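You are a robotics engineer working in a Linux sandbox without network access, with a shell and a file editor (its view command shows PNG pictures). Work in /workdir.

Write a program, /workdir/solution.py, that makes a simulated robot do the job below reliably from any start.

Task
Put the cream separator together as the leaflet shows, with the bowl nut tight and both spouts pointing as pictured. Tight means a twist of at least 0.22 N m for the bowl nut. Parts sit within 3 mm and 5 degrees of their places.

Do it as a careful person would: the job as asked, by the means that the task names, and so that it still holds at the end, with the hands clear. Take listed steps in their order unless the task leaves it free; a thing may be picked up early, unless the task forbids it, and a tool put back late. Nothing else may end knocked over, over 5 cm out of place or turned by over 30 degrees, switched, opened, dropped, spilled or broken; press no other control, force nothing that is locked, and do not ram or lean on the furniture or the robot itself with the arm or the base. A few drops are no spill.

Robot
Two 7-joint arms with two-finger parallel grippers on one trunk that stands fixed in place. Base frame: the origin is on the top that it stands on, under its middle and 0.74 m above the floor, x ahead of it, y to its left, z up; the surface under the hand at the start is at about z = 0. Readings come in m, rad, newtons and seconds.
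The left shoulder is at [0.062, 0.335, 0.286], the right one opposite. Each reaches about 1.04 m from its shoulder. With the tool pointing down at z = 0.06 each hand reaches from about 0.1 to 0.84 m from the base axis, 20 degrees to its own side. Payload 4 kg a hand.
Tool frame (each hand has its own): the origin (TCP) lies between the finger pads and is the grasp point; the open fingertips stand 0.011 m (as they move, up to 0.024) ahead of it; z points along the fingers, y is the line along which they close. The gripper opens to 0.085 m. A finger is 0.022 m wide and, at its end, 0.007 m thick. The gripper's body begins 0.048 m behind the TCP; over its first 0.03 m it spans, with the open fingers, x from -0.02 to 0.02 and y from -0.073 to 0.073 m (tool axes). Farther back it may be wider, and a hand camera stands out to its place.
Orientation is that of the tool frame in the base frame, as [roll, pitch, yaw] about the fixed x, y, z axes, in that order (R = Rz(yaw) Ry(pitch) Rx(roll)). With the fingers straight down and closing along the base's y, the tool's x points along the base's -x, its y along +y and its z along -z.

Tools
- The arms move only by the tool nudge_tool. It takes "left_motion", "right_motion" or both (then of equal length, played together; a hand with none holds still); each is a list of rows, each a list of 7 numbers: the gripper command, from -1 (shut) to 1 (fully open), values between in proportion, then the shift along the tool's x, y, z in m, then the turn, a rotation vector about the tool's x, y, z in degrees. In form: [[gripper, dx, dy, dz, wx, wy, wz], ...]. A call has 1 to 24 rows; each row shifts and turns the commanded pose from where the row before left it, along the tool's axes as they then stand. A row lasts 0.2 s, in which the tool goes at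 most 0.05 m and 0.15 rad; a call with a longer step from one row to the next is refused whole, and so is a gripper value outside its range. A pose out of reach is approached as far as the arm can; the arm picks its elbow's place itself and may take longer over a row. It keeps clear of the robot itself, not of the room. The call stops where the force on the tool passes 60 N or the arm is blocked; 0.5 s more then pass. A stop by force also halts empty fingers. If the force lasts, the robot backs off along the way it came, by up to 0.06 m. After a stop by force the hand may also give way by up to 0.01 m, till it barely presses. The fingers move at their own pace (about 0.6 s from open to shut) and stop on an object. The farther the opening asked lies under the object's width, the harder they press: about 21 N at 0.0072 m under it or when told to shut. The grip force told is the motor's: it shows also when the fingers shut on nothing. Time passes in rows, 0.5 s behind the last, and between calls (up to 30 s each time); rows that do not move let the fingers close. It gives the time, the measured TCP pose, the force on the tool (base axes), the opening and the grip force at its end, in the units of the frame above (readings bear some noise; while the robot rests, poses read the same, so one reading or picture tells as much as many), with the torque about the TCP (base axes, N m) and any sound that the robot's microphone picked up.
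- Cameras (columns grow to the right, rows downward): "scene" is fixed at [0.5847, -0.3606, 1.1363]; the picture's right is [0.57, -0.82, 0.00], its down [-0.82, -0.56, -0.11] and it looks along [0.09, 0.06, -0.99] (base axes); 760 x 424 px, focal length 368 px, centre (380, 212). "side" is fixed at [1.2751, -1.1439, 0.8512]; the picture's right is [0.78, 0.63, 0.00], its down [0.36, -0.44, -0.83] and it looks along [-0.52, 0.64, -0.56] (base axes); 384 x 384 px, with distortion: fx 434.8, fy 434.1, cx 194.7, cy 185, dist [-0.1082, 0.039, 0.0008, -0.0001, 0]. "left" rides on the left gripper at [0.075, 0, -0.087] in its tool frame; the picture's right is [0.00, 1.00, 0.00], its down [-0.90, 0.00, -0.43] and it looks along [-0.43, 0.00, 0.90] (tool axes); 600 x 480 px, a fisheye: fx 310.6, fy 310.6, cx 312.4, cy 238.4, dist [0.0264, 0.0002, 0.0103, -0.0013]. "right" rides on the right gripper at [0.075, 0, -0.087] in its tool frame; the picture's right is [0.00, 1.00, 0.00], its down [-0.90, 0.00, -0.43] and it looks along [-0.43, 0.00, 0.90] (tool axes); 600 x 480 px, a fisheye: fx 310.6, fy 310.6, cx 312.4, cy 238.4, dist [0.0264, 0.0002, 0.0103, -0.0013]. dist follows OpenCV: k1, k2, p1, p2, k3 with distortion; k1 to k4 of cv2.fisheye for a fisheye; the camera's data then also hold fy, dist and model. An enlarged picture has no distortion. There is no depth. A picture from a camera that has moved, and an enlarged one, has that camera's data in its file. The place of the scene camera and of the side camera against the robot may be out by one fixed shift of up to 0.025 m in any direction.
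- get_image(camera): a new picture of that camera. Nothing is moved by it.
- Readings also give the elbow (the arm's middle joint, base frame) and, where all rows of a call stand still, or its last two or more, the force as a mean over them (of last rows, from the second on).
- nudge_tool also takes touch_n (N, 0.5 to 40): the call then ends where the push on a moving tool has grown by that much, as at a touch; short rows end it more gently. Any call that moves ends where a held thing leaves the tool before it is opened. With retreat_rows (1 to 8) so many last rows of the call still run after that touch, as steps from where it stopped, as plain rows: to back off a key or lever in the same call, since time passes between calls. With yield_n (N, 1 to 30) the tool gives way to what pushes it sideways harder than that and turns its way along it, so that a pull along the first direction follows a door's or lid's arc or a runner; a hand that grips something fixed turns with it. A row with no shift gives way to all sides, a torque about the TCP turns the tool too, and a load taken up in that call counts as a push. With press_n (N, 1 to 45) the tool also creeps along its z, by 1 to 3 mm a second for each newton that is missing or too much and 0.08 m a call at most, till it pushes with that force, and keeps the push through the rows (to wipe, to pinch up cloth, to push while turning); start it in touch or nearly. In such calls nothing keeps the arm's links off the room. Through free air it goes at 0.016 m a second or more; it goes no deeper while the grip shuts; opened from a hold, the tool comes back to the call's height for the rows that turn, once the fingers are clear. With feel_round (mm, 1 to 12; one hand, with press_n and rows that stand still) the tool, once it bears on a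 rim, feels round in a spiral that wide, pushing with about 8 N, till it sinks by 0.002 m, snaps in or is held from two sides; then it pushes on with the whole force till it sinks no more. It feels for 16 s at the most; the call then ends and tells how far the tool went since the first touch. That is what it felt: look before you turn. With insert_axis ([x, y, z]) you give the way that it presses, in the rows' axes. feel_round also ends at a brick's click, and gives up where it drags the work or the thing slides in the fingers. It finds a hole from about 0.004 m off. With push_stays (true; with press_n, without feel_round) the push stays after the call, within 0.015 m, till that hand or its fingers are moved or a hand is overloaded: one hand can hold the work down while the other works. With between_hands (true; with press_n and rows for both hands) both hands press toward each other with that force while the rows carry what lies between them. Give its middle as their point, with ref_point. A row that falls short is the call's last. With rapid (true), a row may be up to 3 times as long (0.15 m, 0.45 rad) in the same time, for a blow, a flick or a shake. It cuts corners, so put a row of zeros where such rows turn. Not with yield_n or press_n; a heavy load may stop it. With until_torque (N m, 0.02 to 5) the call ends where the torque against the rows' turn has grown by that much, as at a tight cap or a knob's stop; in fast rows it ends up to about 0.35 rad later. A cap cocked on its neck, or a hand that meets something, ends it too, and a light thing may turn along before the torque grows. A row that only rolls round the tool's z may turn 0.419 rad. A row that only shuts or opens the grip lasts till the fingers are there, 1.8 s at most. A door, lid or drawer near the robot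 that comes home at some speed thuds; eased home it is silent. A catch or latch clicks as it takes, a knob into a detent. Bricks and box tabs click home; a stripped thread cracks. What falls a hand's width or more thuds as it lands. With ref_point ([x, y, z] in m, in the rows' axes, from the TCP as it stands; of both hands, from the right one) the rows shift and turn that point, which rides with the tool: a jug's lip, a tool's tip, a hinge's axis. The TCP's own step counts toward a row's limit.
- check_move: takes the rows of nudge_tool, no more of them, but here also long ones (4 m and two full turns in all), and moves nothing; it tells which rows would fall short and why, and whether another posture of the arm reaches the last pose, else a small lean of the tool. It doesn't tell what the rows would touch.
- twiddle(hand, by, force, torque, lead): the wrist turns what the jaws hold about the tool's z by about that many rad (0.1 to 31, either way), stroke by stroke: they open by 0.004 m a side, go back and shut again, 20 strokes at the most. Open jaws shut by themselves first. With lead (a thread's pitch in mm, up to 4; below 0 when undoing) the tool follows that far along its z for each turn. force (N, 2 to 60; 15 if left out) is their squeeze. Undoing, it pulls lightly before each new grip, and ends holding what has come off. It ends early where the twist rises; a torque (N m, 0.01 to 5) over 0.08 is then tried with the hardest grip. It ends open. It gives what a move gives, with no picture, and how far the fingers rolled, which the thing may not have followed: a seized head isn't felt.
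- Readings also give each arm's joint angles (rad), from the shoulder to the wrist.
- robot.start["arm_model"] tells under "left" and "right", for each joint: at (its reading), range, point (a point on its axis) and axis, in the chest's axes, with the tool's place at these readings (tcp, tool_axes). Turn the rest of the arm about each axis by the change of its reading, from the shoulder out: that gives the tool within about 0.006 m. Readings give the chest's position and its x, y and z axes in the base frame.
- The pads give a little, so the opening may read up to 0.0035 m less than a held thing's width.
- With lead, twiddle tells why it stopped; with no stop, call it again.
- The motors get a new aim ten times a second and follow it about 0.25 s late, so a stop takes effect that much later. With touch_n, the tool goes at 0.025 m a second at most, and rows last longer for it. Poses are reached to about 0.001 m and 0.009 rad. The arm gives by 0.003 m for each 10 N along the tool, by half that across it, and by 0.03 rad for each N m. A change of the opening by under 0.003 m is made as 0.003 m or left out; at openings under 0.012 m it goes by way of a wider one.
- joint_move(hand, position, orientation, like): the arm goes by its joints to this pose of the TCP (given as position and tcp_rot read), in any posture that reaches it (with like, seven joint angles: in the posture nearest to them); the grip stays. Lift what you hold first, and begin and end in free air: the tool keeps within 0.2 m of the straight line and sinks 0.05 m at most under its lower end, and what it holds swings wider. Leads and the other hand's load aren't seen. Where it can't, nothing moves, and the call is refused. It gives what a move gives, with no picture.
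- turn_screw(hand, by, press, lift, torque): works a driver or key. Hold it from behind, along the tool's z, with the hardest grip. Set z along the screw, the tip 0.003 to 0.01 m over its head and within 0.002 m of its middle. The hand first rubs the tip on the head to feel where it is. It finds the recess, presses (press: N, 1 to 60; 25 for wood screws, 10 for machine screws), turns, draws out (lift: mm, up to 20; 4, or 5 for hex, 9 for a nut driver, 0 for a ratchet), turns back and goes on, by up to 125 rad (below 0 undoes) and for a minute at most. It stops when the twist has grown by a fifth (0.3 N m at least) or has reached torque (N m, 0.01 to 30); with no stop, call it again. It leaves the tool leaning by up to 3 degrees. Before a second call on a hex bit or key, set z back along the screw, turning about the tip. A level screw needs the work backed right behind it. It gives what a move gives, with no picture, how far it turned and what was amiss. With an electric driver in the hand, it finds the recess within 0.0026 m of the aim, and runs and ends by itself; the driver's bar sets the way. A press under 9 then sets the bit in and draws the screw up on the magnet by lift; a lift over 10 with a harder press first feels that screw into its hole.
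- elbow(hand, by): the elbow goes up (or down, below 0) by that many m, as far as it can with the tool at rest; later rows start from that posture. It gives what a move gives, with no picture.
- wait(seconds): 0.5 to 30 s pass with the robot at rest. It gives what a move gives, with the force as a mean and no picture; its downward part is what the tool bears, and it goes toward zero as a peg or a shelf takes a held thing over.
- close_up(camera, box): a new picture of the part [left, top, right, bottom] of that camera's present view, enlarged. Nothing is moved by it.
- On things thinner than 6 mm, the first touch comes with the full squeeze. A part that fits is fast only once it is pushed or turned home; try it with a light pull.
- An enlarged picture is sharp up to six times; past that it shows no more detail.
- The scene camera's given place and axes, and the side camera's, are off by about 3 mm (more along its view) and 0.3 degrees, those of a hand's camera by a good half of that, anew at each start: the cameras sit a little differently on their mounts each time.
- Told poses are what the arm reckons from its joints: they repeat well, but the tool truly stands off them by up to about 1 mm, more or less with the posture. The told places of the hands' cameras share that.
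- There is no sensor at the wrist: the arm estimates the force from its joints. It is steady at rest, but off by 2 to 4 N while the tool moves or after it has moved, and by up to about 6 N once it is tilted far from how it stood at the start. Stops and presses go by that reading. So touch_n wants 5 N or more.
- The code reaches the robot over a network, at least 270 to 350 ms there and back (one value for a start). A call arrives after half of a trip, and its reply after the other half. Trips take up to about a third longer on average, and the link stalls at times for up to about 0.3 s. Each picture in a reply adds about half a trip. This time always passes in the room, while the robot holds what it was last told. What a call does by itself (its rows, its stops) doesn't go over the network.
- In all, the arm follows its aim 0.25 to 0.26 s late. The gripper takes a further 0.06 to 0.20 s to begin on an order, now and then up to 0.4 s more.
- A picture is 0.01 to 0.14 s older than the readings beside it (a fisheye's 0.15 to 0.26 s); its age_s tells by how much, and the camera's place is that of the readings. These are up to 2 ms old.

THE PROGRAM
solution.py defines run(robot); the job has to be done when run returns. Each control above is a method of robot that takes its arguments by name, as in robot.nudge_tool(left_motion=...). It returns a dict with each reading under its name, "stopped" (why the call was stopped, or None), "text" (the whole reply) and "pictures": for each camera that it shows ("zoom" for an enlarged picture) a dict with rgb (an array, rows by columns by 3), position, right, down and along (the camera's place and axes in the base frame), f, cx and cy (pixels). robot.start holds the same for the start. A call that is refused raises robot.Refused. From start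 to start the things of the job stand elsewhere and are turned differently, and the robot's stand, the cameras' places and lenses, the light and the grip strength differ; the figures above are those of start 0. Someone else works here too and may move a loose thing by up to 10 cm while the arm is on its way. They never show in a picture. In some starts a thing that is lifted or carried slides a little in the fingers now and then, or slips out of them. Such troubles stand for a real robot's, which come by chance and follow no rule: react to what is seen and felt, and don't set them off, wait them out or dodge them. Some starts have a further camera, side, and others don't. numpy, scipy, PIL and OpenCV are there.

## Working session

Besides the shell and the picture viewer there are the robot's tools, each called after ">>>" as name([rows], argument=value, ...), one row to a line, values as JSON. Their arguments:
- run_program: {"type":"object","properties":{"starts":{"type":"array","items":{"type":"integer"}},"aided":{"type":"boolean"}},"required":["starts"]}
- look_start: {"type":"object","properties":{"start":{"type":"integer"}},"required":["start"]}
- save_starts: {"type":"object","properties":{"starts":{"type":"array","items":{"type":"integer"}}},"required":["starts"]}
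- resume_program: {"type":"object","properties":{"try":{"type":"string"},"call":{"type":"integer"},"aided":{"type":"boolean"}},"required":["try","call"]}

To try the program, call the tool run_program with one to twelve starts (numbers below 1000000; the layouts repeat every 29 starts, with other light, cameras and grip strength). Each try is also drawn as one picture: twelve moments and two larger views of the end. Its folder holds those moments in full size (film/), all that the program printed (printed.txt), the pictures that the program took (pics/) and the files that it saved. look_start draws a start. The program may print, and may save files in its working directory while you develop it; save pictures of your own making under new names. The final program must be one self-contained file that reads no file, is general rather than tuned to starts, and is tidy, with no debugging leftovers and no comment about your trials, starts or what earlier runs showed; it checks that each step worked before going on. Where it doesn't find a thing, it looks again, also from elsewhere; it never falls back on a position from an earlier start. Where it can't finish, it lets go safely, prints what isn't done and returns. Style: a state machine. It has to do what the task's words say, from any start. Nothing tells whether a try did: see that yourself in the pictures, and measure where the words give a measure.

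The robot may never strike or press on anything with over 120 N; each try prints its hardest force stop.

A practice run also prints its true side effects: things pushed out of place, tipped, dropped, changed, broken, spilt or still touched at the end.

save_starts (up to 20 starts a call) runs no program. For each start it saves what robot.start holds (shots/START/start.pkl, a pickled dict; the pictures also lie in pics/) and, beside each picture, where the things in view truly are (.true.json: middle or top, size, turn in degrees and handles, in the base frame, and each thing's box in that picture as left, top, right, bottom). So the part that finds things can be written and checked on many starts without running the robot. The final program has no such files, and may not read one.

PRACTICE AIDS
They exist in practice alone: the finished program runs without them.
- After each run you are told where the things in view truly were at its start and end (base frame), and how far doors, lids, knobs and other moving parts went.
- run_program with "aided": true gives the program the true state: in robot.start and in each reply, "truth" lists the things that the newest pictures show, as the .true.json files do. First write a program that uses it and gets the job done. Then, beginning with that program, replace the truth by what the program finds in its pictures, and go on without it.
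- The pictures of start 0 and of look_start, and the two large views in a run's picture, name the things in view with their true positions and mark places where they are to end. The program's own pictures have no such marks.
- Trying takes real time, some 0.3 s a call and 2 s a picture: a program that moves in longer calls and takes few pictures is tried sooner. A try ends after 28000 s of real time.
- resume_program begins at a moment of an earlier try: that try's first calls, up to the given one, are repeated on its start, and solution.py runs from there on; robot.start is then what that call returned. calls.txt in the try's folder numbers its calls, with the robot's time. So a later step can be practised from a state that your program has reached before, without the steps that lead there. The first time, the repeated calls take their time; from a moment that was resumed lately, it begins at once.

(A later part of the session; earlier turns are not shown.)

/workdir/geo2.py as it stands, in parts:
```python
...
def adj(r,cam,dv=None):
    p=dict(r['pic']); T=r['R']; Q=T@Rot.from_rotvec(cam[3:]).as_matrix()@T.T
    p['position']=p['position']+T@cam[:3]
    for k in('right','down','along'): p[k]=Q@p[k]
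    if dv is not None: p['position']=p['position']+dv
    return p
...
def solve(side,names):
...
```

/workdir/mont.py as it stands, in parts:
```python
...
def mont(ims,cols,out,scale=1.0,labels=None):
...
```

View /workdir/v/a.png

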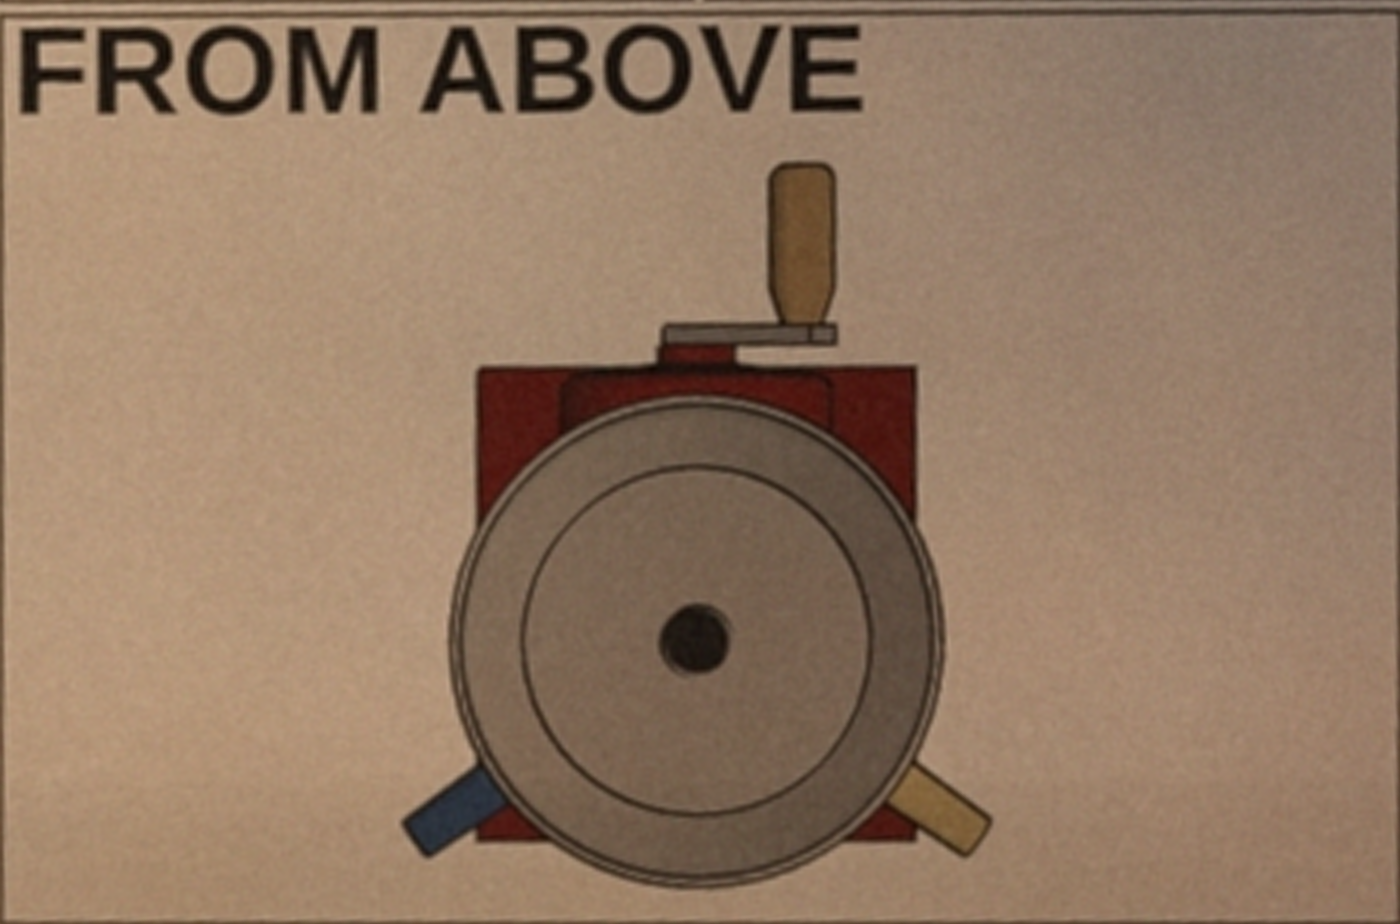

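```bash
cd /workdir; mkdir -p src; cat > src/a_vision.py <<'E'
"""Assembles the cream separator in the leaflet's order.

Every part is a body of revolution. It is found and measured by fitting its
circular edges to pictures of the hand cameras: where it lies, how it sits in
the fingers, and how it sits on the stand afterwards. Lengths are in metres,
except in the drawings of the parts, which are in millimetres.
"""
from dataclasses import dataclass, field, replace

import cv2
import numpy as np
from scipy import fft, ndimage
from scipy.spatial.transform import Rotation

MM = 1e-3
UP = np.array([0.0, 0.0, 1.0])


# ---------------------------------------------------------------- geometry

def unit(v):
    return v / np.linalg.norm(v, axis=-1, keepdims=True)


def wrap(angle, period=360.0):
    return (angle + period / 2) % period - period / 2


def heading(degrees):
    return np.array([np.cos(np.radians(degrees)), np.sin(np.radians(degrees)), 0.0])


def bearing(v):
    return float(np.degrees(np.arctan2(v[1], v[0])))


def turn(axis, degrees):
    return Rotation.from_rotvec(np.radians(degrees) * np.asarray(axis, float)).as_matrix()


def swing(a, b):
    """The smallest rotation that takes direction a to direction b."""
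    axis = np.cross(a, b)
    size = np.linalg.norm(axis)
    if size < 1e-9:
        return np.eye(3) if a @ b > 0 else turn([1, 0, 0], 180)
    return Rotation.from_rotvec(axis / size * np.arctan2(size, a @ b)).as_matrix()


def at_height(p, z):
    return np.array([p[0], p[1], z])


def apart(a, b):
    """Distance of two points as seen from above."""
    return float(np.hypot(a[0] - b[0], a[1] - b[1]))


@dataclass
class Pose:
    """Where a round part is: the middle of its foot, and its axis."""
    foot: np.ndarray
    axis: np.ndarray = field(default_factory=UP.copy)
    support: float = 0.0

    @property
    def tilt(self):
        return float(np.degrees(np.arccos(np.clip(self.axis[2], -1, 1))))

    def along(self, height):
        return self.foot + self.axis * height


class Shape:
    """Drawing of a round part: its cross-section, its circular edges (radius,
    height), its straight walls (radius, from, to) and patches of its colour."""
    CELL = 0.25 * MM

    def __init__(self, section, rings, walls=(), colour=None, patches=()):
        self.section = np.array(section, float) * MM
        self.rings = np.array(rings, float).reshape(-1, 2) * MM
        self.walls = np.array(walls, float).reshape(-1, 3) * MM
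        self.patches = np.array(patches, float).reshape(-1, 2) * MM
        self.colour = colour
        self.radius, self.height = self.section.max(0)
        margin = 4
        mirrored = np.round(self.section / self.CELL).astype(np.int32) + margin
        mirrored[self.section[:, 0] == 0, 0] = 0
        solid = np.zeros(mirrored.max(0)[::-1] + margin, np.uint8)
        cv2.fillPoly(solid, [mirrored], 1)
        self.solid = cv2.erode(solid, np.ones((5, 5), np.uint8))[margin:, margin:] > 0

    def hides(self, points, eye):
        """Which points the part's own body hides from the eye, all in the part's frame."""
        reach = np.arange(1.2 * MM, np.hypot(2 * self.radius, self.height), 0.6 * MM)
        q = points[:, None] + unit(eye - points)[:, None] * reach[None, :, None]
        rows, cols = self.solid.shape
        row = np.round(q[..., 2] / self.CELL).astype(int)
        col = np.minimum(np.round(np.hypot(q[..., 0], q[..., 1]) / self.CELL).astype(int), cols - 1)
        inside = (row >= 0) & (row < rows)
        return (self.solid[np.clip(row, 0, rows - 1), col] & inside).any(1)

    def outline(self, eye):
        """Points on the edges that the eye sees, with their directions, in the part's frame."""
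        points, tangents = [], []
        for radius, z in self.rings:
            t = np.linspace(0, 2 * np.pi, int(28 + 1100 * radius), endpoint=False)
            points.append(np.stack([radius * np.cos(t), radius * np.sin(t), np.full_like(t, z)], 1))
            tangents.append(np.stack([-np.sin(t), np.cos(t), np.zeros_like(t)], 1))
        off = np.hypot(eye[0], eye[1])
        for radius, low, high in self.walls:
            if off > 1.3 * radius:
                z = np.linspace(low, high, int(4 + (high - low) / (4 * MM)))
                for side in (-1, 1):
                    t = np.arctan2(eye[1], eye[0]) + side * np.arccos(radius / off)
                    points.append(np.stack([np.full_like(z, radius * np.cos(t)),
                                            np.full_like(z, radius * np.sin(t)), z], 1))
                    tangents.append(np.tile(UP, (len(z), 1)))
        points, tangents = np.concatenate(points), np.concatenate(tangents)
        seen = ~self.hides(points, eye)
        return points[seen], tangents[seen]


def in_boxes(points, eye, boxes):
    """Which points have one of the boxes (low corner, high corner) between them and the eye."""
    hit = np.zeros(len(points), bool)
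    ray = points - eye
    ray = np.where(np.abs(ray) < 1e-9, 1e-9, ray)
    for low, high in boxes:
        a, b = (low - eye) / ray, (high - eye) / ray
        enter, leave = np.minimum(a, b).max(1), np.maximum(a, b).min(1)
        hit |= (enter < leave) & (enter < 1) & (leave > 0)
    return hit


# ------------------------------------------------------------------ vision

def sample(image, uv):
    grid = uv.reshape(-1, uv.shape[-2], 2).astype(np.float32)
    values = cv2.remap(image, grid, None, cv2.INTER_LINEAR, borderMode=cv2.BORDER_CONSTANT)
    return values.reshape(*uv.shape[:-1], -1)


def gradients(rgb, blur):
    soft = cv2.GaussianBlur(np.sqrt(rgb.astype(np.float32) + 8), (0, 0), blur)
    return cv2.Sobel(soft, -1, 1, 0) / 8, cv2.Sobel(soft, -1, 0, 1) / 8


def grain(gx, gy, contrast):
    """Direction of the edge at each pixel as a doubled angle, at most 1 in size."""
    xx, yy, xy = (gx * gx).sum(-1), (gy * gy).sum(-1), (gx * gy).sum(-1)
    return ((xx - yy + 2j * xy) / (xx + yy + contrast ** 2)).astype(np.complex64)


class Camera:
    """Projection of a picture, with the camera's place corrected by its measured mount."""

    def __init__(self, picture, mount):
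        told = Rotation.from_matrix(np.array([picture[k] for k in ("right", "down", "along")]).T)
        self.eye = np.asarray(picture["position"]) + told.apply(mount[:3])
        self.axes = (told * Rotation.from_rotvec(mount[3:])).as_matrix()
        self.focus = np.array([picture["f"], picture.get("fy", picture["f"])])
        self.centre = np.array([picture["cx"], picture["cy"]])
        self.fisheye = picture["dist"] if picture.get("model") == "fisheye" else None
        self.size = np.array(picture["rgb"].shape[1::-1])

    def pixels(self, points):
        q = (points - self.eye) @ self.axes
        if self.fisheye is None:
            return self.centre + self.focus * q[..., :2] / np.maximum(q[..., 2:], 1e-3)
        off = np.linalg.norm(q[..., :2], axis=-1, keepdims=True) + 1e-12
        angle = np.arctan2(off, q[..., 2:])
        bent = angle * (1 + sum(k * angle ** (2 * i + 2) for i, k in enumerate(self.fisheye)))
        return self.centre + self.focus * q[..., :2] / off * bent

    def shows(self, points, margin=4):
        uv = self.pixels(points)
        return ((uv > margin) & (uv < self.size - 1 - margin)).all(-1)


class View(Camera):
    """An enlarged picture in which parts are searched and measured."""

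    def __init__(self, picture, mount, blocked=None):
        super().__init__(picture, mount)
        self.rgb = picture["rgb"]
        self.blocked = blocked or (lambda points, eye: np.zeros(len(points), bool))
        self.gx, self.gy = gradients(self.rgb, 1.0)
        half = cv2.resize(self.rgb, None, fx=0.5, fy=0.5, interpolation=cv2.INTER_AREA)
        self.coarse = ndimage.gaussian_filter(grain(*gradients(half, 0.7), 0.22), 0.8)
        self._plan = None

    def scale(self, point):
        """Pixels to the metre at a point."""
        return self.focus[0] / max((point - self.eye) @ self.axes[:, 2], 0.02)

    def edges_of(self, shape, pose, behind=()):
        """The part's edge points and directions that should show in the picture."""
        frame = swing(UP, pose.axis)
        points, tangents = shape.outline((self.eye - pose.foot) @ frame)
        points, tangents = pose.foot + points @ frame.T, tangents @ frame.T
        seen = self.clear(points, behind)
        return points[seen], tangents[seen]

    def clear(self, points, behind=()):
        seen = self.shows(points) & ~self.blocked(points, self.eye)
        for shape, pose in behind:
            frame = swing(UP, pose.axis)
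            local, eye = (points - pose.foot) @ frame, (self.eye - pose.foot) @ frame
            sight = unit(eye - local)
            skip = np.maximum(-local[:, 2:], 0) / np.maximum(sight[:, 2:], 0.2)
            seen &= ~shape.hides(local + sight * skip, eye)
        return seen

    def normals(self, points, tangents):
        uv = self.pixels(points)
        along = unit(self.pixels(points + 0.1 * MM * tangents) - uv + 1e-12)
        return uv, along[:, ::-1] * [1, -1]

    def nearest_edges(self, uv, normal, window):
        """Signed distance from each pixel along its normal to the likeliest edge; nan if none."""
        steps = np.arange(-window - 1, window + 1.01, 0.5)
        line = uv[:, None] + steps[None, :, None] * normal[:, None]
        gx, gy = sample(self.gx, line), sample(self.gy, line)
        nx, ny = normal[:, None, :1], normal[:, None, 1:]
        across = np.linalg.norm(gx * nx + gy * ny, axis=-1)
        clean = (across - 2 * np.linalg.norm(gy * nx - gx * ny, axis=-1))[:, 1:-1]
        peak = (across[:, 1:-1] >= across[:, :-2]) & (across[:, 1:-1] > across[:, 2:]) & (clean > 0.07)
        merit = np.where(peak, np.tanh(clean / 0.3) * np.exp(-1.2 * (steps[1:-1] / window) ** 2), 0)
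        row, best = np.arange(len(uv)), merit.argmax(1) + 1
        a, b, c = across[row, best - 1], across[row, best], across[row, best + 1]
        offset = steps[best] + 0.25 * (a - c) / np.minimum(a - 2 * b + c, -1e-9)
        return np.where(merit.max(1) > 0, offset, np.nan)

    def support(self, points, tangents):
        """Share of the points that lie on an edge of the picture."""
        if len(points) < 12:
            return 0.0
        slack = float(np.clip(0.2 * MM * self.scale(points.mean(0)), 0.9, 2.0))
        return float(np.mean(np.abs(self.nearest_edges(*self.normals(points, tangents), 2.5)) < slack))

    def slide(self, shape, pose, reach, behind):
        """Shifts a pose across the line of sight to where its edges match best."""
        points, tangents = self.edges_of(shape, pose, behind)
        if len(points) < 20:
            return -1.0, pose
        uv, normal = self.normals(points, tangents)
        scale = self.scale(points.mean(0))
        span = int(reach * scale / 2) + 1
        padded = np.pad(self.coarse, span + 1)
        total = np.zeros((2 * span + 1,) * 2, np.complex64)
        wanted = ((normal[:, 0] - 1j * normal[:, 1]) ** 2).astype(np.complex64)
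        for (u, v), direction in zip(np.round((uv - 0.5) / 2).astype(int) + 1, wanted):
            total += padded[v:v + 2 * span + 1, u:u + 2 * span + 1] * direction
        v, u = np.unravel_index(total.real.argmax(), total.shape)
        shift = self.axes[:, :2] @ (np.array([u, v]) - span) * 2 / scale
        return total.real[v, u] / (len(uv) + 20), replace(pose, foot=pose.foot + shift)

    def refine(self, shape, pose, prior, slack, lean, behind):
        """Gauss-Newton fit of a pose to the nearest edges. The prior holds the
        height to within slack (m) and the axis to within lean (degrees)."""
        foot, axis = pose.foot.copy(), pose.axis.copy()
        for window in (7, 5, 4, 3, 2.5, 2.5):
            points, tangents = self.edges_of(shape, Pose(foot, axis), behind)
            if len(points) < 20:
                return Pose(foot, axis)
            uv, normal = self.normals(points, tangents)
            offset = self.nearest_edges(uv, normal, window)
            found = np.isfinite(offset)
            if found.sum() < 12:
                return Pose(foot, axis)
            points, uv, normal, offset = points[found], uv[found], normal[found], offset[found]
            pivots = swing(UP, axis)[:, :2].T
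            motions = [*np.eye(3)] + [np.cross(pivot, points - foot) for pivot in pivots]
            slope = np.stack([((self.pixels(points + 1e-5 * m) - uv) * normal).sum(1) / 1e-5 for m in motions], 1)
            stiff = np.array([1 / 0.02, 1 / 0.02, 1 / slack] + [1 / np.radians(lean)] * 2) ** 2
            pull = np.array([0, 0, prior.foot[2] - foot[2], *(pivots @ np.cross(axis, prior.axis))])
            step = np.zeros(5)
            for _ in range(4):
                weight = 0.3 / (1 + ((offset - slope @ step) / (0.25 * window)) ** 2)
                step = np.linalg.solve(slope.T @ (slope * weight[:, None]) + np.diag(stiff),
                                       slope.T @ (weight * offset) + stiff * pull)
            foot = foot + step[:3]
            axis = Rotation.from_rotvec(step[3:] @ pivots).apply(axis)
        pose = Pose(foot, axis)
        return replace(pose, support=self.support(*self.edges_of(shape, pose, behind)))

    def fit(self, shape, guesses, reach=5 * MM, depth=5 * MM, slack=5 * MM, lean=1.0, behind=()):
        """The best pose within reach (across the sight) and depth (along it) of any guess."""
        tried = []
        for guess in guesses:
            middle = guess.along(shape.rings[:, 1].mean())
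            distance = np.linalg.norm(middle - self.eye)
            pitch = 3.0 * distance / (shape.rings[:, 0].max() * self.scale(middle))
            for k in range(-int(depth / pitch + 0.5), int(depth / pitch + 0.5) + 1):
                moved = replace(guess, foot=guess.foot + k * pitch * unit(middle - self.eye))
                tried.append((*self.slide(shape, moved, reach, behind), guess))
        tried.sort(key=lambda t: -t[0])
        poses = [self.refine(shape, pose, guess, slack, lean, behind) for _, pose, guess in tried[:3]]
        return max(poses, key=lambda pose: pose.support)

    def best_turn(self, lines, pose, angles, behind=()):
        """Of the angles about the pose's axis, the one at which the lines (pairs of
        points in the part's frame, or a function of the eye that gives them) show
        best as edges, and the share of them that does."""
        merits = []
        for angle in angles:
            points, tangents = self.lines_at(lines, pose, angle, behind)
            if len(points) < 12:
                merits.append(0.0)
                continue
            offset = self.nearest_edges(*self.normals(points, tangents), 4.0)
            merits.append(np.nansum(np.exp(-(offset / 2.5) ** 2)) / (len(points) + 10))
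        return float(angles[int(np.argmax(merits))]), float(max(merits))

    def lines_at(self, lines, pose, angle, behind=()):
        frame = swing(UP, pose.axis) @ turn(UP, angle)
        if callable(lines):
            lines = lines((self.eye - pose.foot) @ frame)
        lines = pose.foot + lines @ frame.T
        share = np.linspace(0, 1, 14)[None, :, None]
        points = (lines[:, :1] * (1 - share) + lines[:, 1:] * share).reshape(-1, 3)
        tangents = np.repeat(unit(lines[:, 1] - lines[:, 0]), share.size, 0)
        seen = self.clear(points, behind)
        return points[seen], tangents[seen]

    def tint(self, shape, pose):
        """Median colour of the part's patches: red to green, blue to green, and brightness (logs)."""
        t = np.linspace(0, 2 * np.pi, 36, endpoint=False)
        local = np.concatenate([np.stack([r * np.cos(t), r * np.sin(t), np.full_like(t, z)], 1)
                                for r, z in shape.patches])
        frame = swing(UP, pose.axis)
        points = pose.foot + local @ frame.T
        points = points[~shape.hides(local, (self.eye - pose.foot) @ frame) & self.clear(points)]
        if len(points) < 5:
            return None
        return log_colour(sample(self.rgb, self.pixels(points)))

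    def circles(self, radius):
        """How well a level circle of this radius (on the table's plane) shows around each place."""
        if self._plan is None:
            corners = np.array([[0, 0], [1, 0], [0, 1], [1, 1]]) * self.size
            rays = np.c_[(corners - self.centre) / self.focus, np.ones(4)] @ self.axes.T
            ground = (self.eye + rays * self.eye[2] / np.maximum(-rays[:, 2:], 0.5))[:, :2]
            origin = ground.min(0)
            nx, ny = np.ceil((ground.max(0) - origin) / MM).astype(int)
            grid = np.dstack([*np.meshgrid(np.arange(nx), np.arange(ny)), np.zeros((ny, nx))]) * MM
            grid[..., :2] += origin
            soft = cv2.GaussianBlur(self.rgb, (0, 0), max(0.4 * MM * self.scale(grid[ny // 2, nx // 2]), 0.3))
            edges = grain(*gradients(sample(soft, self.pixels(grid)), 0.6), 0.3) * self.shows(grid, 6)
            size = [fft.next_fast_len(n + 110) for n in (ny, nx)]
            self._plan = origin, grid, fft.fft2(edges, size), {}
        origin, grid, spectrum, known = self._plan
        key = round(radius / (0.5 * MM))
        if key not in known:
            dy, dx = (fft.fftfreq(n, 1 / n).astype(np.float32) for n in spectrum.shape)
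            spoke = dx[None] + 1j * dy[:, None]
            band = np.exp(-((np.abs(spoke) - key / 2) / 0.9) ** 2)
            kernel = band * np.conj(spoke) ** 2 / (np.abs(spoke) ** 2 + 1e-6) / band.sum()
            known[key] = fft.ifft2(spectrum * fft.fft2(kernel)).real[:grid.shape[0], :grid.shape[1]].copy()
        return known[key]

    def search(self, shape, levels, count, upright=True):
        """Poses that fit the part anywhere in the picture, standing at one of the levels."""
        self.circles(shape.radius)
        origin, grid = self._plan[:2]
        axis = UP if upright else -UP
        peaks = []
        for level in levels:
            foot_z = level if upright else level + shape.height
            total, weights = 0.0, 0.0
            for radius, z in shape.rings:
                t = np.linspace(0, 2 * np.pi, 12, endpoint=False)
                ring = np.stack([radius * np.cos(t), radius * np.sin(t), np.full_like(t, z)], 1)
                weight = np.sqrt(radius) * np.mean(~shape.hides(ring, np.array([0.06, 0, 0.3 * axis[2]])))
                grown = self.eye[2] / (self.eye[2] - foot_z - z * axis[2])
                seen_at = (self.eye[:2] + (grid[..., :2] - self.eye[:2]) * grown - origin) / MM
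                total = total + weight * sample(self.circles(radius * grown), seen_at)[..., 0]
                weights += weight
            total /= weights
            for v, u in np.argwhere((total == ndimage.maximum_filter(total, 15)) & (total > 0.1)):
                peaks.append((total[v, u], Pose(at_height(grid[v, u], foot_z), axis)))
        poses, taken = [], []
        for _, guess in sorted(peaks, key=lambda peak: -peak[0]):
            if len(taken) < count and sum(apart(guess.foot, other) < 10 * MM for other in taken) < 1:
                taken.append(guess.foot)
                same = [p for _, p in peaks if apart(p.foot, guess.foot) < 10 * MM]
                poses.append(self.fit(shape, same, reach=2 * MM, depth=0, slack=1.5 * MM))
        return sorted(poses, key=lambda pose: -pose.support)


def log_colour(rgb):
    r, g, b = np.log(rgb.reshape(-1, 3).astype(float) + 6).T
    return np.array([np.median(r - g), np.median(b - g), np.median(g)])
E
cat > src/b_parts.py <<'E'


# ------------------------------------------------------------------- parts

def vessel(height, inside):
    """Cross-section of a part with a skirt, that stacks on the rim of the one below."""
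    return [(55, 0), (58, 0), (58, 12), (53.8, 12), (53.8, height), (51.8, height), *inside, (55, 10)]


STAND = Shape([(0, 60), (54, 60), (54, 81.5), (48.8, 81.5), (48.8, 70), (12, 70), (12, 75.5), (0, 75.5)],
              rings=[(53.6, 81.5), (48.8, 81.5), (11.8, 75.5)], colour="red", patches=[(30, 70), (51, 81.5)])
BOTTOM = Shape([(0, 0), (31, 0), (31, 7), (25, 7), (25, 14), (23.5, 15), (8, 15), (8, 85), (6.4, 87), (0, 87)],
               rings=[(30.6, 7), (23.4, 15.2), (25, 14), (6.4, 86.8), (31, 1)], walls=[(8, 22, 72)],
               colour="steel", patches=[(17, 15)])
GASKET = Shape([(25.7, 0), (30.5, 0), (30.5, 4), (25.7, 4)],
               rings=[(30.4, 3.5), (26, 3.4), (25.6, 0.6), (30.4, 0.6)], colour="black", patches=[(28.2, 4)])
DISTRIBUTOR = Shape([(8.6, 0), (23.5, 0), (23.5, 2), (14, 12.4), (10.8, 12.4), (10.8, 42.5), (9.6, 44.5), (8.6, 44.5)],
                    rings=[(23.4, 2.2), (14, 12.4), (8.6, 44.4), (9.6, 44.5)], walls=[(10.8, 16, 40)],
                    colour="brass", patches=[(19, 7)])
DISC = Shape([(22, 0), (24.5, 0), (24.5, 1.7), (14.4, 12), (11.4, 12), (11.4, 10.5)],
             rings=[(24.4, 1.7), (14.4, 12), (11.4, 12)], colour="steel", patches=[(19.5, 6.8)])
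COPPER = Shape([(22, 0), (24.5, 0), (24.5, 2), (14.5, 12.5), (14.5, 24.7), (11.4, 24.7), (11.4, 10.5)],
               rings=[(24.4, 2), (14.4, 24.7), (11.4, 24.7)], colour="copper", patches=[(19.5, 7.3)])
HOOD = Shape([(26, 0), (30, 0), (30, 34), (18.6, 47.6), (18.6, 57.4), (8.6, 57.4), (8.6, 54), (15, 54), (15, 46),
              (26, 33)],
             rings=[(8.6, 57.4), (17.8, 57.4), (29.8, 33.8), (29.8, 0.8)], walls=[(29.9, 4, 30)],
             colour="steel", patches=[(13, 57.4), (24, 41.2)])
NUT = Shape([(8.4, 0), (17, 0), (17, 13), (15.8, 14.2), (8.4, 14.2)],
            rings=[(8.4, 14.2), (15.8, 14.2), (8.4, 0.4), (16.9, 0.4)], colour="brass", patches=[(12, 14.2)])
SKIM = Shape(vessel(46, [(51.8, 13), (38, 13), (34.6, 31), (32.8, 31), (35, 10)]),
             rings=[(51.8, 46), (53.6, 46), (34.6, 31), (32.8, 30.6), (57.6, 11.8)],
             colour="blue", patches=[(44, 13), (51.8, 38)])
CREAM = Shape(vessel(60, [(51.8, 13), (38, 13), (23.4, 34), (21.6, 34), (35, 10)]),
              rings=[(51.8, 60), (53.6, 60), (23.4, 34), (21.6, 34), (57.6, 11.8)],
              colour="cream", patches=[(44, 13), (51.8, 50)])
CHAMBER = Shape(vessel(36, [(51.8, 11.5), (26, 11.5), (26, 15.3), (24, 15.3), (24, 11.5), (4, 11.5), (4, 10)]),
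                rings=[(52, 35.6), (53.6, 35.8), (4, 11.3), (24, 15.3), (26, 15.3), (57.8, 12)],
                colour="steel", patches=[(38, 11.5)])
FLOAT = Shape([(0, 0), (22, 0), (22, 11), (6, 11), (6, 23), (0, 23)],
              rings=[(21.8, 11), (5.8, 22), (22, 1)], walls=[(6, 13, 21)], colour="white", patches=[(15, 11)])
TANK = Shape([(55, 0), (58, 0), (58, 10), (55, 20), (77, 42), (78, 69.5), (75, 69.5), (74, 43), (52, 21), (9.5, 21),
              (9.5, 31), (5.5, 31), (5.5, 10), (55, 10)],
             rings=[(74.8, 69.5), (77.5, 69.2), (9.2, 30.6)], colour="steel", patches=[(35, 21)])
PLUG = Shape([(0, 0), (5, 0), (5, 63), (11, 63), (11, 77), (8, 80), (0, 80)],
             rings=[(10.8, 76.5), (11, 63)], walls=[(11, 64, 75), (5, 22, 55)], colour="black", patches=[(5, 80)])
E
cat > dev.py <<'E'
import numpy as np, cv2, pickle, glob
np.set_printoptions(precision=2, suppress=True, linewidth=200)
def load():
    import types,sys
    m=types.ModuleType('sol'); sys.modules['sol']=m
    exec(compile(''.join(open(f).read() for f in sorted(glob.glob('/workdir/src/[a-y]_*.py'))),'sol','exec'),m.__dict__)
    return m
def overlay(S,view,items,k=1):
    im=cv2.resize(view.rgb[...,::-1],None,fx=k,fy=k,interpolation=cv2.INTER_CUBIC).copy()
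    for it in items:
        pts,tg=view.edges_of(*it) if isinstance(it[0],S.Shape) else it
        if len(pts)<3: continue
        uv,n=view.normals(pts,tg); off=view.nearest_edges(uv,n,2.5)
        for (u,v),o in zip(uv,off):
            cv2.circle(im,(int(((u+.5)*k-.5)*8),int(((v+.5)*k-.5)*8)),12,(0,255,0) if abs(o)<1.5 else (0,0,255),-1,cv2.LINE_AA,3)
    return im
E
cat > t1.py <<'E'
from dev import *; from mont import mont; import time
S=load()
R,xy=pickle.load(open('geo3.pkl','rb')); xy['tank']=np.array([.4467,.1573])
N=dict(stand=(S.STAND,0),gasket=(S.GASKET,22),float=(S.FLOAT,10),disc=(S.DISC,23),copper=(S.COPPER,23),nut=(S.NUT,10),bottom=(S.BOTTOM,10),dist=(S.DISTRIBUTOR,10),hood=(S.HOOD,10),plug=(S.PLUG,10),blue=(S.SKIM,10),cream=(S.CREAM,10),chamber=(S.CHAMBER,10),tank=(S.TANK,10))
ims=[];lab=[]
for n,(sh,z) in N.items():
    for k,r in enumerate([r for r in R if r['label']==n][:5]):
        v=S.View(r['adj'],np.zeros(6)); t=time.time()
        g=np.array([*xy[n],z*1e-3]); p=v.fit(sh,[S.Pose(g+[.002,-.002,.001])],lean=3)
        print(n,k,(p.foot-g)*1e3,'tilt %.1f sup %.2f'%(p.tilt,p.support),'%.2fs'%(time.time()-t),v.tint(sh,p))
        if k==(1 if r['side']=='right' else 0): ims.append(overlay(S,v,[(sh,p)])); lab.append(n)
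mont(ims,5,'v/a.png',.66,lab)
E
python3 t1.py
```

```text
stand 0 [ 0.76  0.91 -0.64] tilt 1.0 sup 0.62 0.08s [ 0.79 -0.31  4.36]
stand 1 [-0.32 -0.05 -0.55] tilt 0.2 sup 0.86 0.07s [ 1.09 -0.25  3.9 ]
stand 2 [-0.04  0.33 -0.79] tilt 0.1 sup 0.83 0.08s [ 1.23 -0.29  3.84]
stand 3 [-0.    0.18 -0.76] tilt 0.2 sup 0.72 0.08s [ 0.99 -0.24  3.81]
stand 4 [-0.56  0.03 -0.87] tilt 0.3 sup 0.75 0.08s [ 0.85 -0.15  4.16]
gasket 0 [ 0.04 -0.07 -0.74] tilt 1.2 sup 0.87 0.05s [ 0.15 -0.14  4.12]
gasket 1 [ 0.22 -0.01 -0.95] tilt 0.3 sup 0.89 0.05s [ 0.07 -0.03  3.61]
gasket 2 [-0.    0.71 -1.09] tilt 0.1 sup 0.77 0.05s [ 0.15 -0.14  4.09]
gasket 3 [-0.04  0.06 -0.61] tilt 1.0 sup 0.91 0.07s [ 0.11 -0.05  3.62]
gasket 4 [-0.09 -0.02 -0.59] tilt 0.7 sup 0.74 0.05s [ 0.09 -0.06  4.09]
float 0 [ 0.18 -0.28 -1.79] tilt 0.2 sup 0.82 0.04s [ 0.13 -0.2   5.34]
float 1 [ 0.37 -0.02 -1.16] tilt 0.1 sup 0.79 0.04s [ 0.06 -0.04  4.9 ]
float 2 [ 0.04  0.89 -1.24] tilt 0.7 sup 0.69 0.04s [ 0.12 -0.2   5.33]
float 3 [-0.03  0.06 -1.  ] tilt 0.3 sup 0.75 0.03s [ 0.08 -0.07  4.91]
float 4 [-0.99  0.01 -2.05] tilt 0.4 sup 0.69 0.04s [ 0.11 -0.11  5.05]
disc 0 [ 0.03 -0.12 -0.76] tilt 0.0 sup 0.98 0.04s [ 0.2  -0.23  4.9 ]
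disc 1 [ 0.03 -0.   -0.56] tilt 0.2 sup 0.96 0.04s [ 0.19 -0.2   4.71]
disc 2 [-0.01  0.39 -0.76] tilt 0.1 sup 0.94 0.04s [ 0.14 -0.18  4.8 ]
disc 3 [-0.01  0.05 -0.63] tilt 0.2 sup 0.94 0.04s [ 0.18 -0.2   4.74]
copper 0 [ 0.01 -0.02 -0.79] tilt 0.2 sup 0.90 0.04s [ 0.82 -0.81  4.03]
copper 1 [ 0.13 -0.02 -0.76] tilt 0.1 sup 0.97 0.04s [ 0.77 -0.72  4.14]
copper 2 [-0.    0.5  -0.88] tilt 0.2 sup 0.96 0.04s [ 0.67 -0.63  4.21]
copper 3 [-0.04  0.11 -0.86] tilt 0.1 sup 0.96 0.04s [ 0.77 -0.83  3.83]
copper 4 [-0.33 -0.01 -0.91] tilt 0.3 sup 0.92 0.04s [ 0.78 -0.71  4.04]
nut 0 [-0.21  0.    1.58] tilt 0.2 sup 0.85 0.03s [ 0.07 -0.41  5.48]
nut 1 [-0.69 -0.04  0.47] tilt 0.3 sup 0.84 0.03s [ 0.36 -1.27  4.37]
nut 2 [ 0.   -0.14 -0.43] tilt 0.3 sup 0.79 0.03s [ 0.49 -1.28  4.29]
nut 3 [-0.05 -0.64  1.4 ] tilt 0.4 sup 0.77 0.03s [ 0.45 -1.46  4.14]
nut 4 [ 0.92 -0.01  0.88] tilt 0.1 sup 0.83 0.03s [ 0.36 -1.14  4.85]
bottom 0 [-0.02 -0.08 -0.65] tilt 0.1 sup 0.67 0.09s [ 0.02 -0.08  5.51]
bottom 1 [-0.24 -0.05 -0.15] tilt 0.1 sup 0.71 0.09s [ 0.15 -0.18  4.63]
bottom 2 [-0.06 -0.59  0.06] tilt 0.3 sup 0.74 0.09s [ 0.17 -0.17  4.64]
bottom 3 [-0.13 -0.14  0.25] tilt 0.1 sup 0.82 0.09s [ 0.16 -0.19  4.37]
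bottom 4 [ 0.1  -0.    0.17] tilt 0.3 sup 0.77 0.09s [ 0.15 -0.15  4.85]
dist 0 [ 0.02 -0.   -1.4 ] tilt 0.1 sup 0.98 0.05s [ 0.55 -1.7   4.34]
dist 1 [ 0.35 -0.02 -1.42] tilt 0.3 sup 0.92 0.05s [ 0.51 -1.54  4.33]
dist 2 [ 0.    0.63 -1.18] tilt 0.3 sup 0.79 0.05s [ 0.38 -0.64  4.65]
dist 3 [-0.06  0.24 -1.68] tilt 0.2 sup 0.91 0.04s [ 0.53 -1.58  4.23]
dist 4 [-0.37  0.02 -1.22] tilt 0.1 sup 0.91 0.05s [ 0.5  -1.37  4.14]
hood 0 [0.16 0.23 0.64] tilt 0.6 sup 0.77 0.05s [ 0.23 -0.27  4.94]
hood 1 [ 0.07 -0.02 -0.92] tilt 0.0 sup 0.80 0.06s [ 0.16 -0.19  4.69]
hood 2 [ 0.04 -0.13 -0.73] tilt 0.1 sup 0.79 0.06s [ 0.16 -0.17  4.61]
hood 3 [-0.14  0.05 -1.  ] tilt 0.1 sup 0.87 0.06s [ 0.16 -0.18  4.45]
hood 4 [-0.19  0.05 -0.8 ] tilt 0.2 sup 0.85 0.06s [ 0.12 -0.13  4.78]
plug 0 [ 2.31  0.09 -0.97] tilt 1.7 sup 1.00 0.01s [ 0.25 -0.3   4.54]
plug 1 [ 3.17  0.08 -1.65] tilt 2.2 sup 0.77 0.01s [ 0.19 -0.18  3.78]
plug 2 [ 0.41  5.35 -3.02] tilt 1.5 sup 0.61 0.01s [ 0.19 -0.19  3.9 ]
plug 3 [ 0.64  1.68 -2.59] tilt 1.0 sup 0.69 0.01s [ 0.14 -0.11  3.28]
plug 4 [-3.06  0.22 -1.79] tilt 1.8 sup 0.71 0.01s [ 0.11 -0.08  3.83]
blue 0 [-0.13  0.03 -1.46] tilt 0.2 sup 0.77 0.12s [-0.27  0.33  4.15]
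blue 1 [-0.5   0.18 -1.39] tilt 0.4 sup 0.68 0.12s [-0.51  0.49  4.4 ]
blue 2 [-0.07  0.22 -1.4 ] tilt 0.2 sup 0.70 0.12s [-0.4   0.43  4.33]
blue 3 [ 0.64 -0.4  -1.9 ] tilt 0.2 sup 0.58 0.12s [-0.53  0.49  4.34]
blue 4 [-1.17  0.97 -0.24] tilt 0.5 sup 0.47 0.12s [-0.27  0.29  4.38]
cream 0 [-0.24 -1.33 -1.13] tilt 0.4 sup 0.62 0.12s [ 0.15 -0.44  4.83]
cream 1 [ 0.65 -0.83 -1.26] tilt 0.3 sup 0.59 0.11s [ 0.06 -0.25  5.21]
cream 2 [-1.22 -0.18 -1.19] tilt 0.4 sup 0.67 0.11s [ 0.15 -0.42  5.02]
cream 3 [ 0.91  0.23 -1.7 ] tilt 0.5 sup 0.59 0.11s [ 0.12 -0.4   4.99]
cream 4 [-1.37  0.28 -0.88] tilt 0.3 sup 0.68 0.11s [ 0.14 -0.42  4.94]
chamber 0 [-0.03  0.05 -0.53] tilt 0.4 sup 0.73 0.12s [ 0.15 -0.19  5.18]
chamber 1 [ 1.17 -0.19 -2.03] tilt 0.2 sup 0.65 0.12s [ 0.1 -0.1  4.7]
chamber 2 [-0.15  0.31 -1.01] tilt 0.2 sup 0.71 0.11s [ 0.14 -0.17  5.02]
chamber 3 [-0.16 -0.04 -0.88] tilt 0.6 sup 0.72 0.12s [ 0.03 -0.18  5.54]
chamber 4 [-0.16  0.34 -0.52] tilt 0.4 sup 0.77 0.13s [ 0.05 -0.15  5.51]
tank 0 [ 0.24 -0.65 -4.69] tilt 0.3 sup 0.47 0.10s [ 0.14 -0.15  5.04]
tank 1 [ 2.42  0.21 -2.99] tilt 0.2 sup 0.69 0.10s [ 0.11 -0.11  5.35]
tank 2 [-2.18  0.11 -2.82] tilt 0.2 sup 0.55 0.11s [ 0.01 -0.11  5.52]
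tank 3 [-1.78 -2.42 -3.36] tilt 4.1 sup 0.56 0.11s [ 0.13 -0.14  4.53]
tank 4 [-0.36  3.85 -4.24] tilt 4.2 sup 0.63 0.10s [ 0.13 -0.15  4.68]
```

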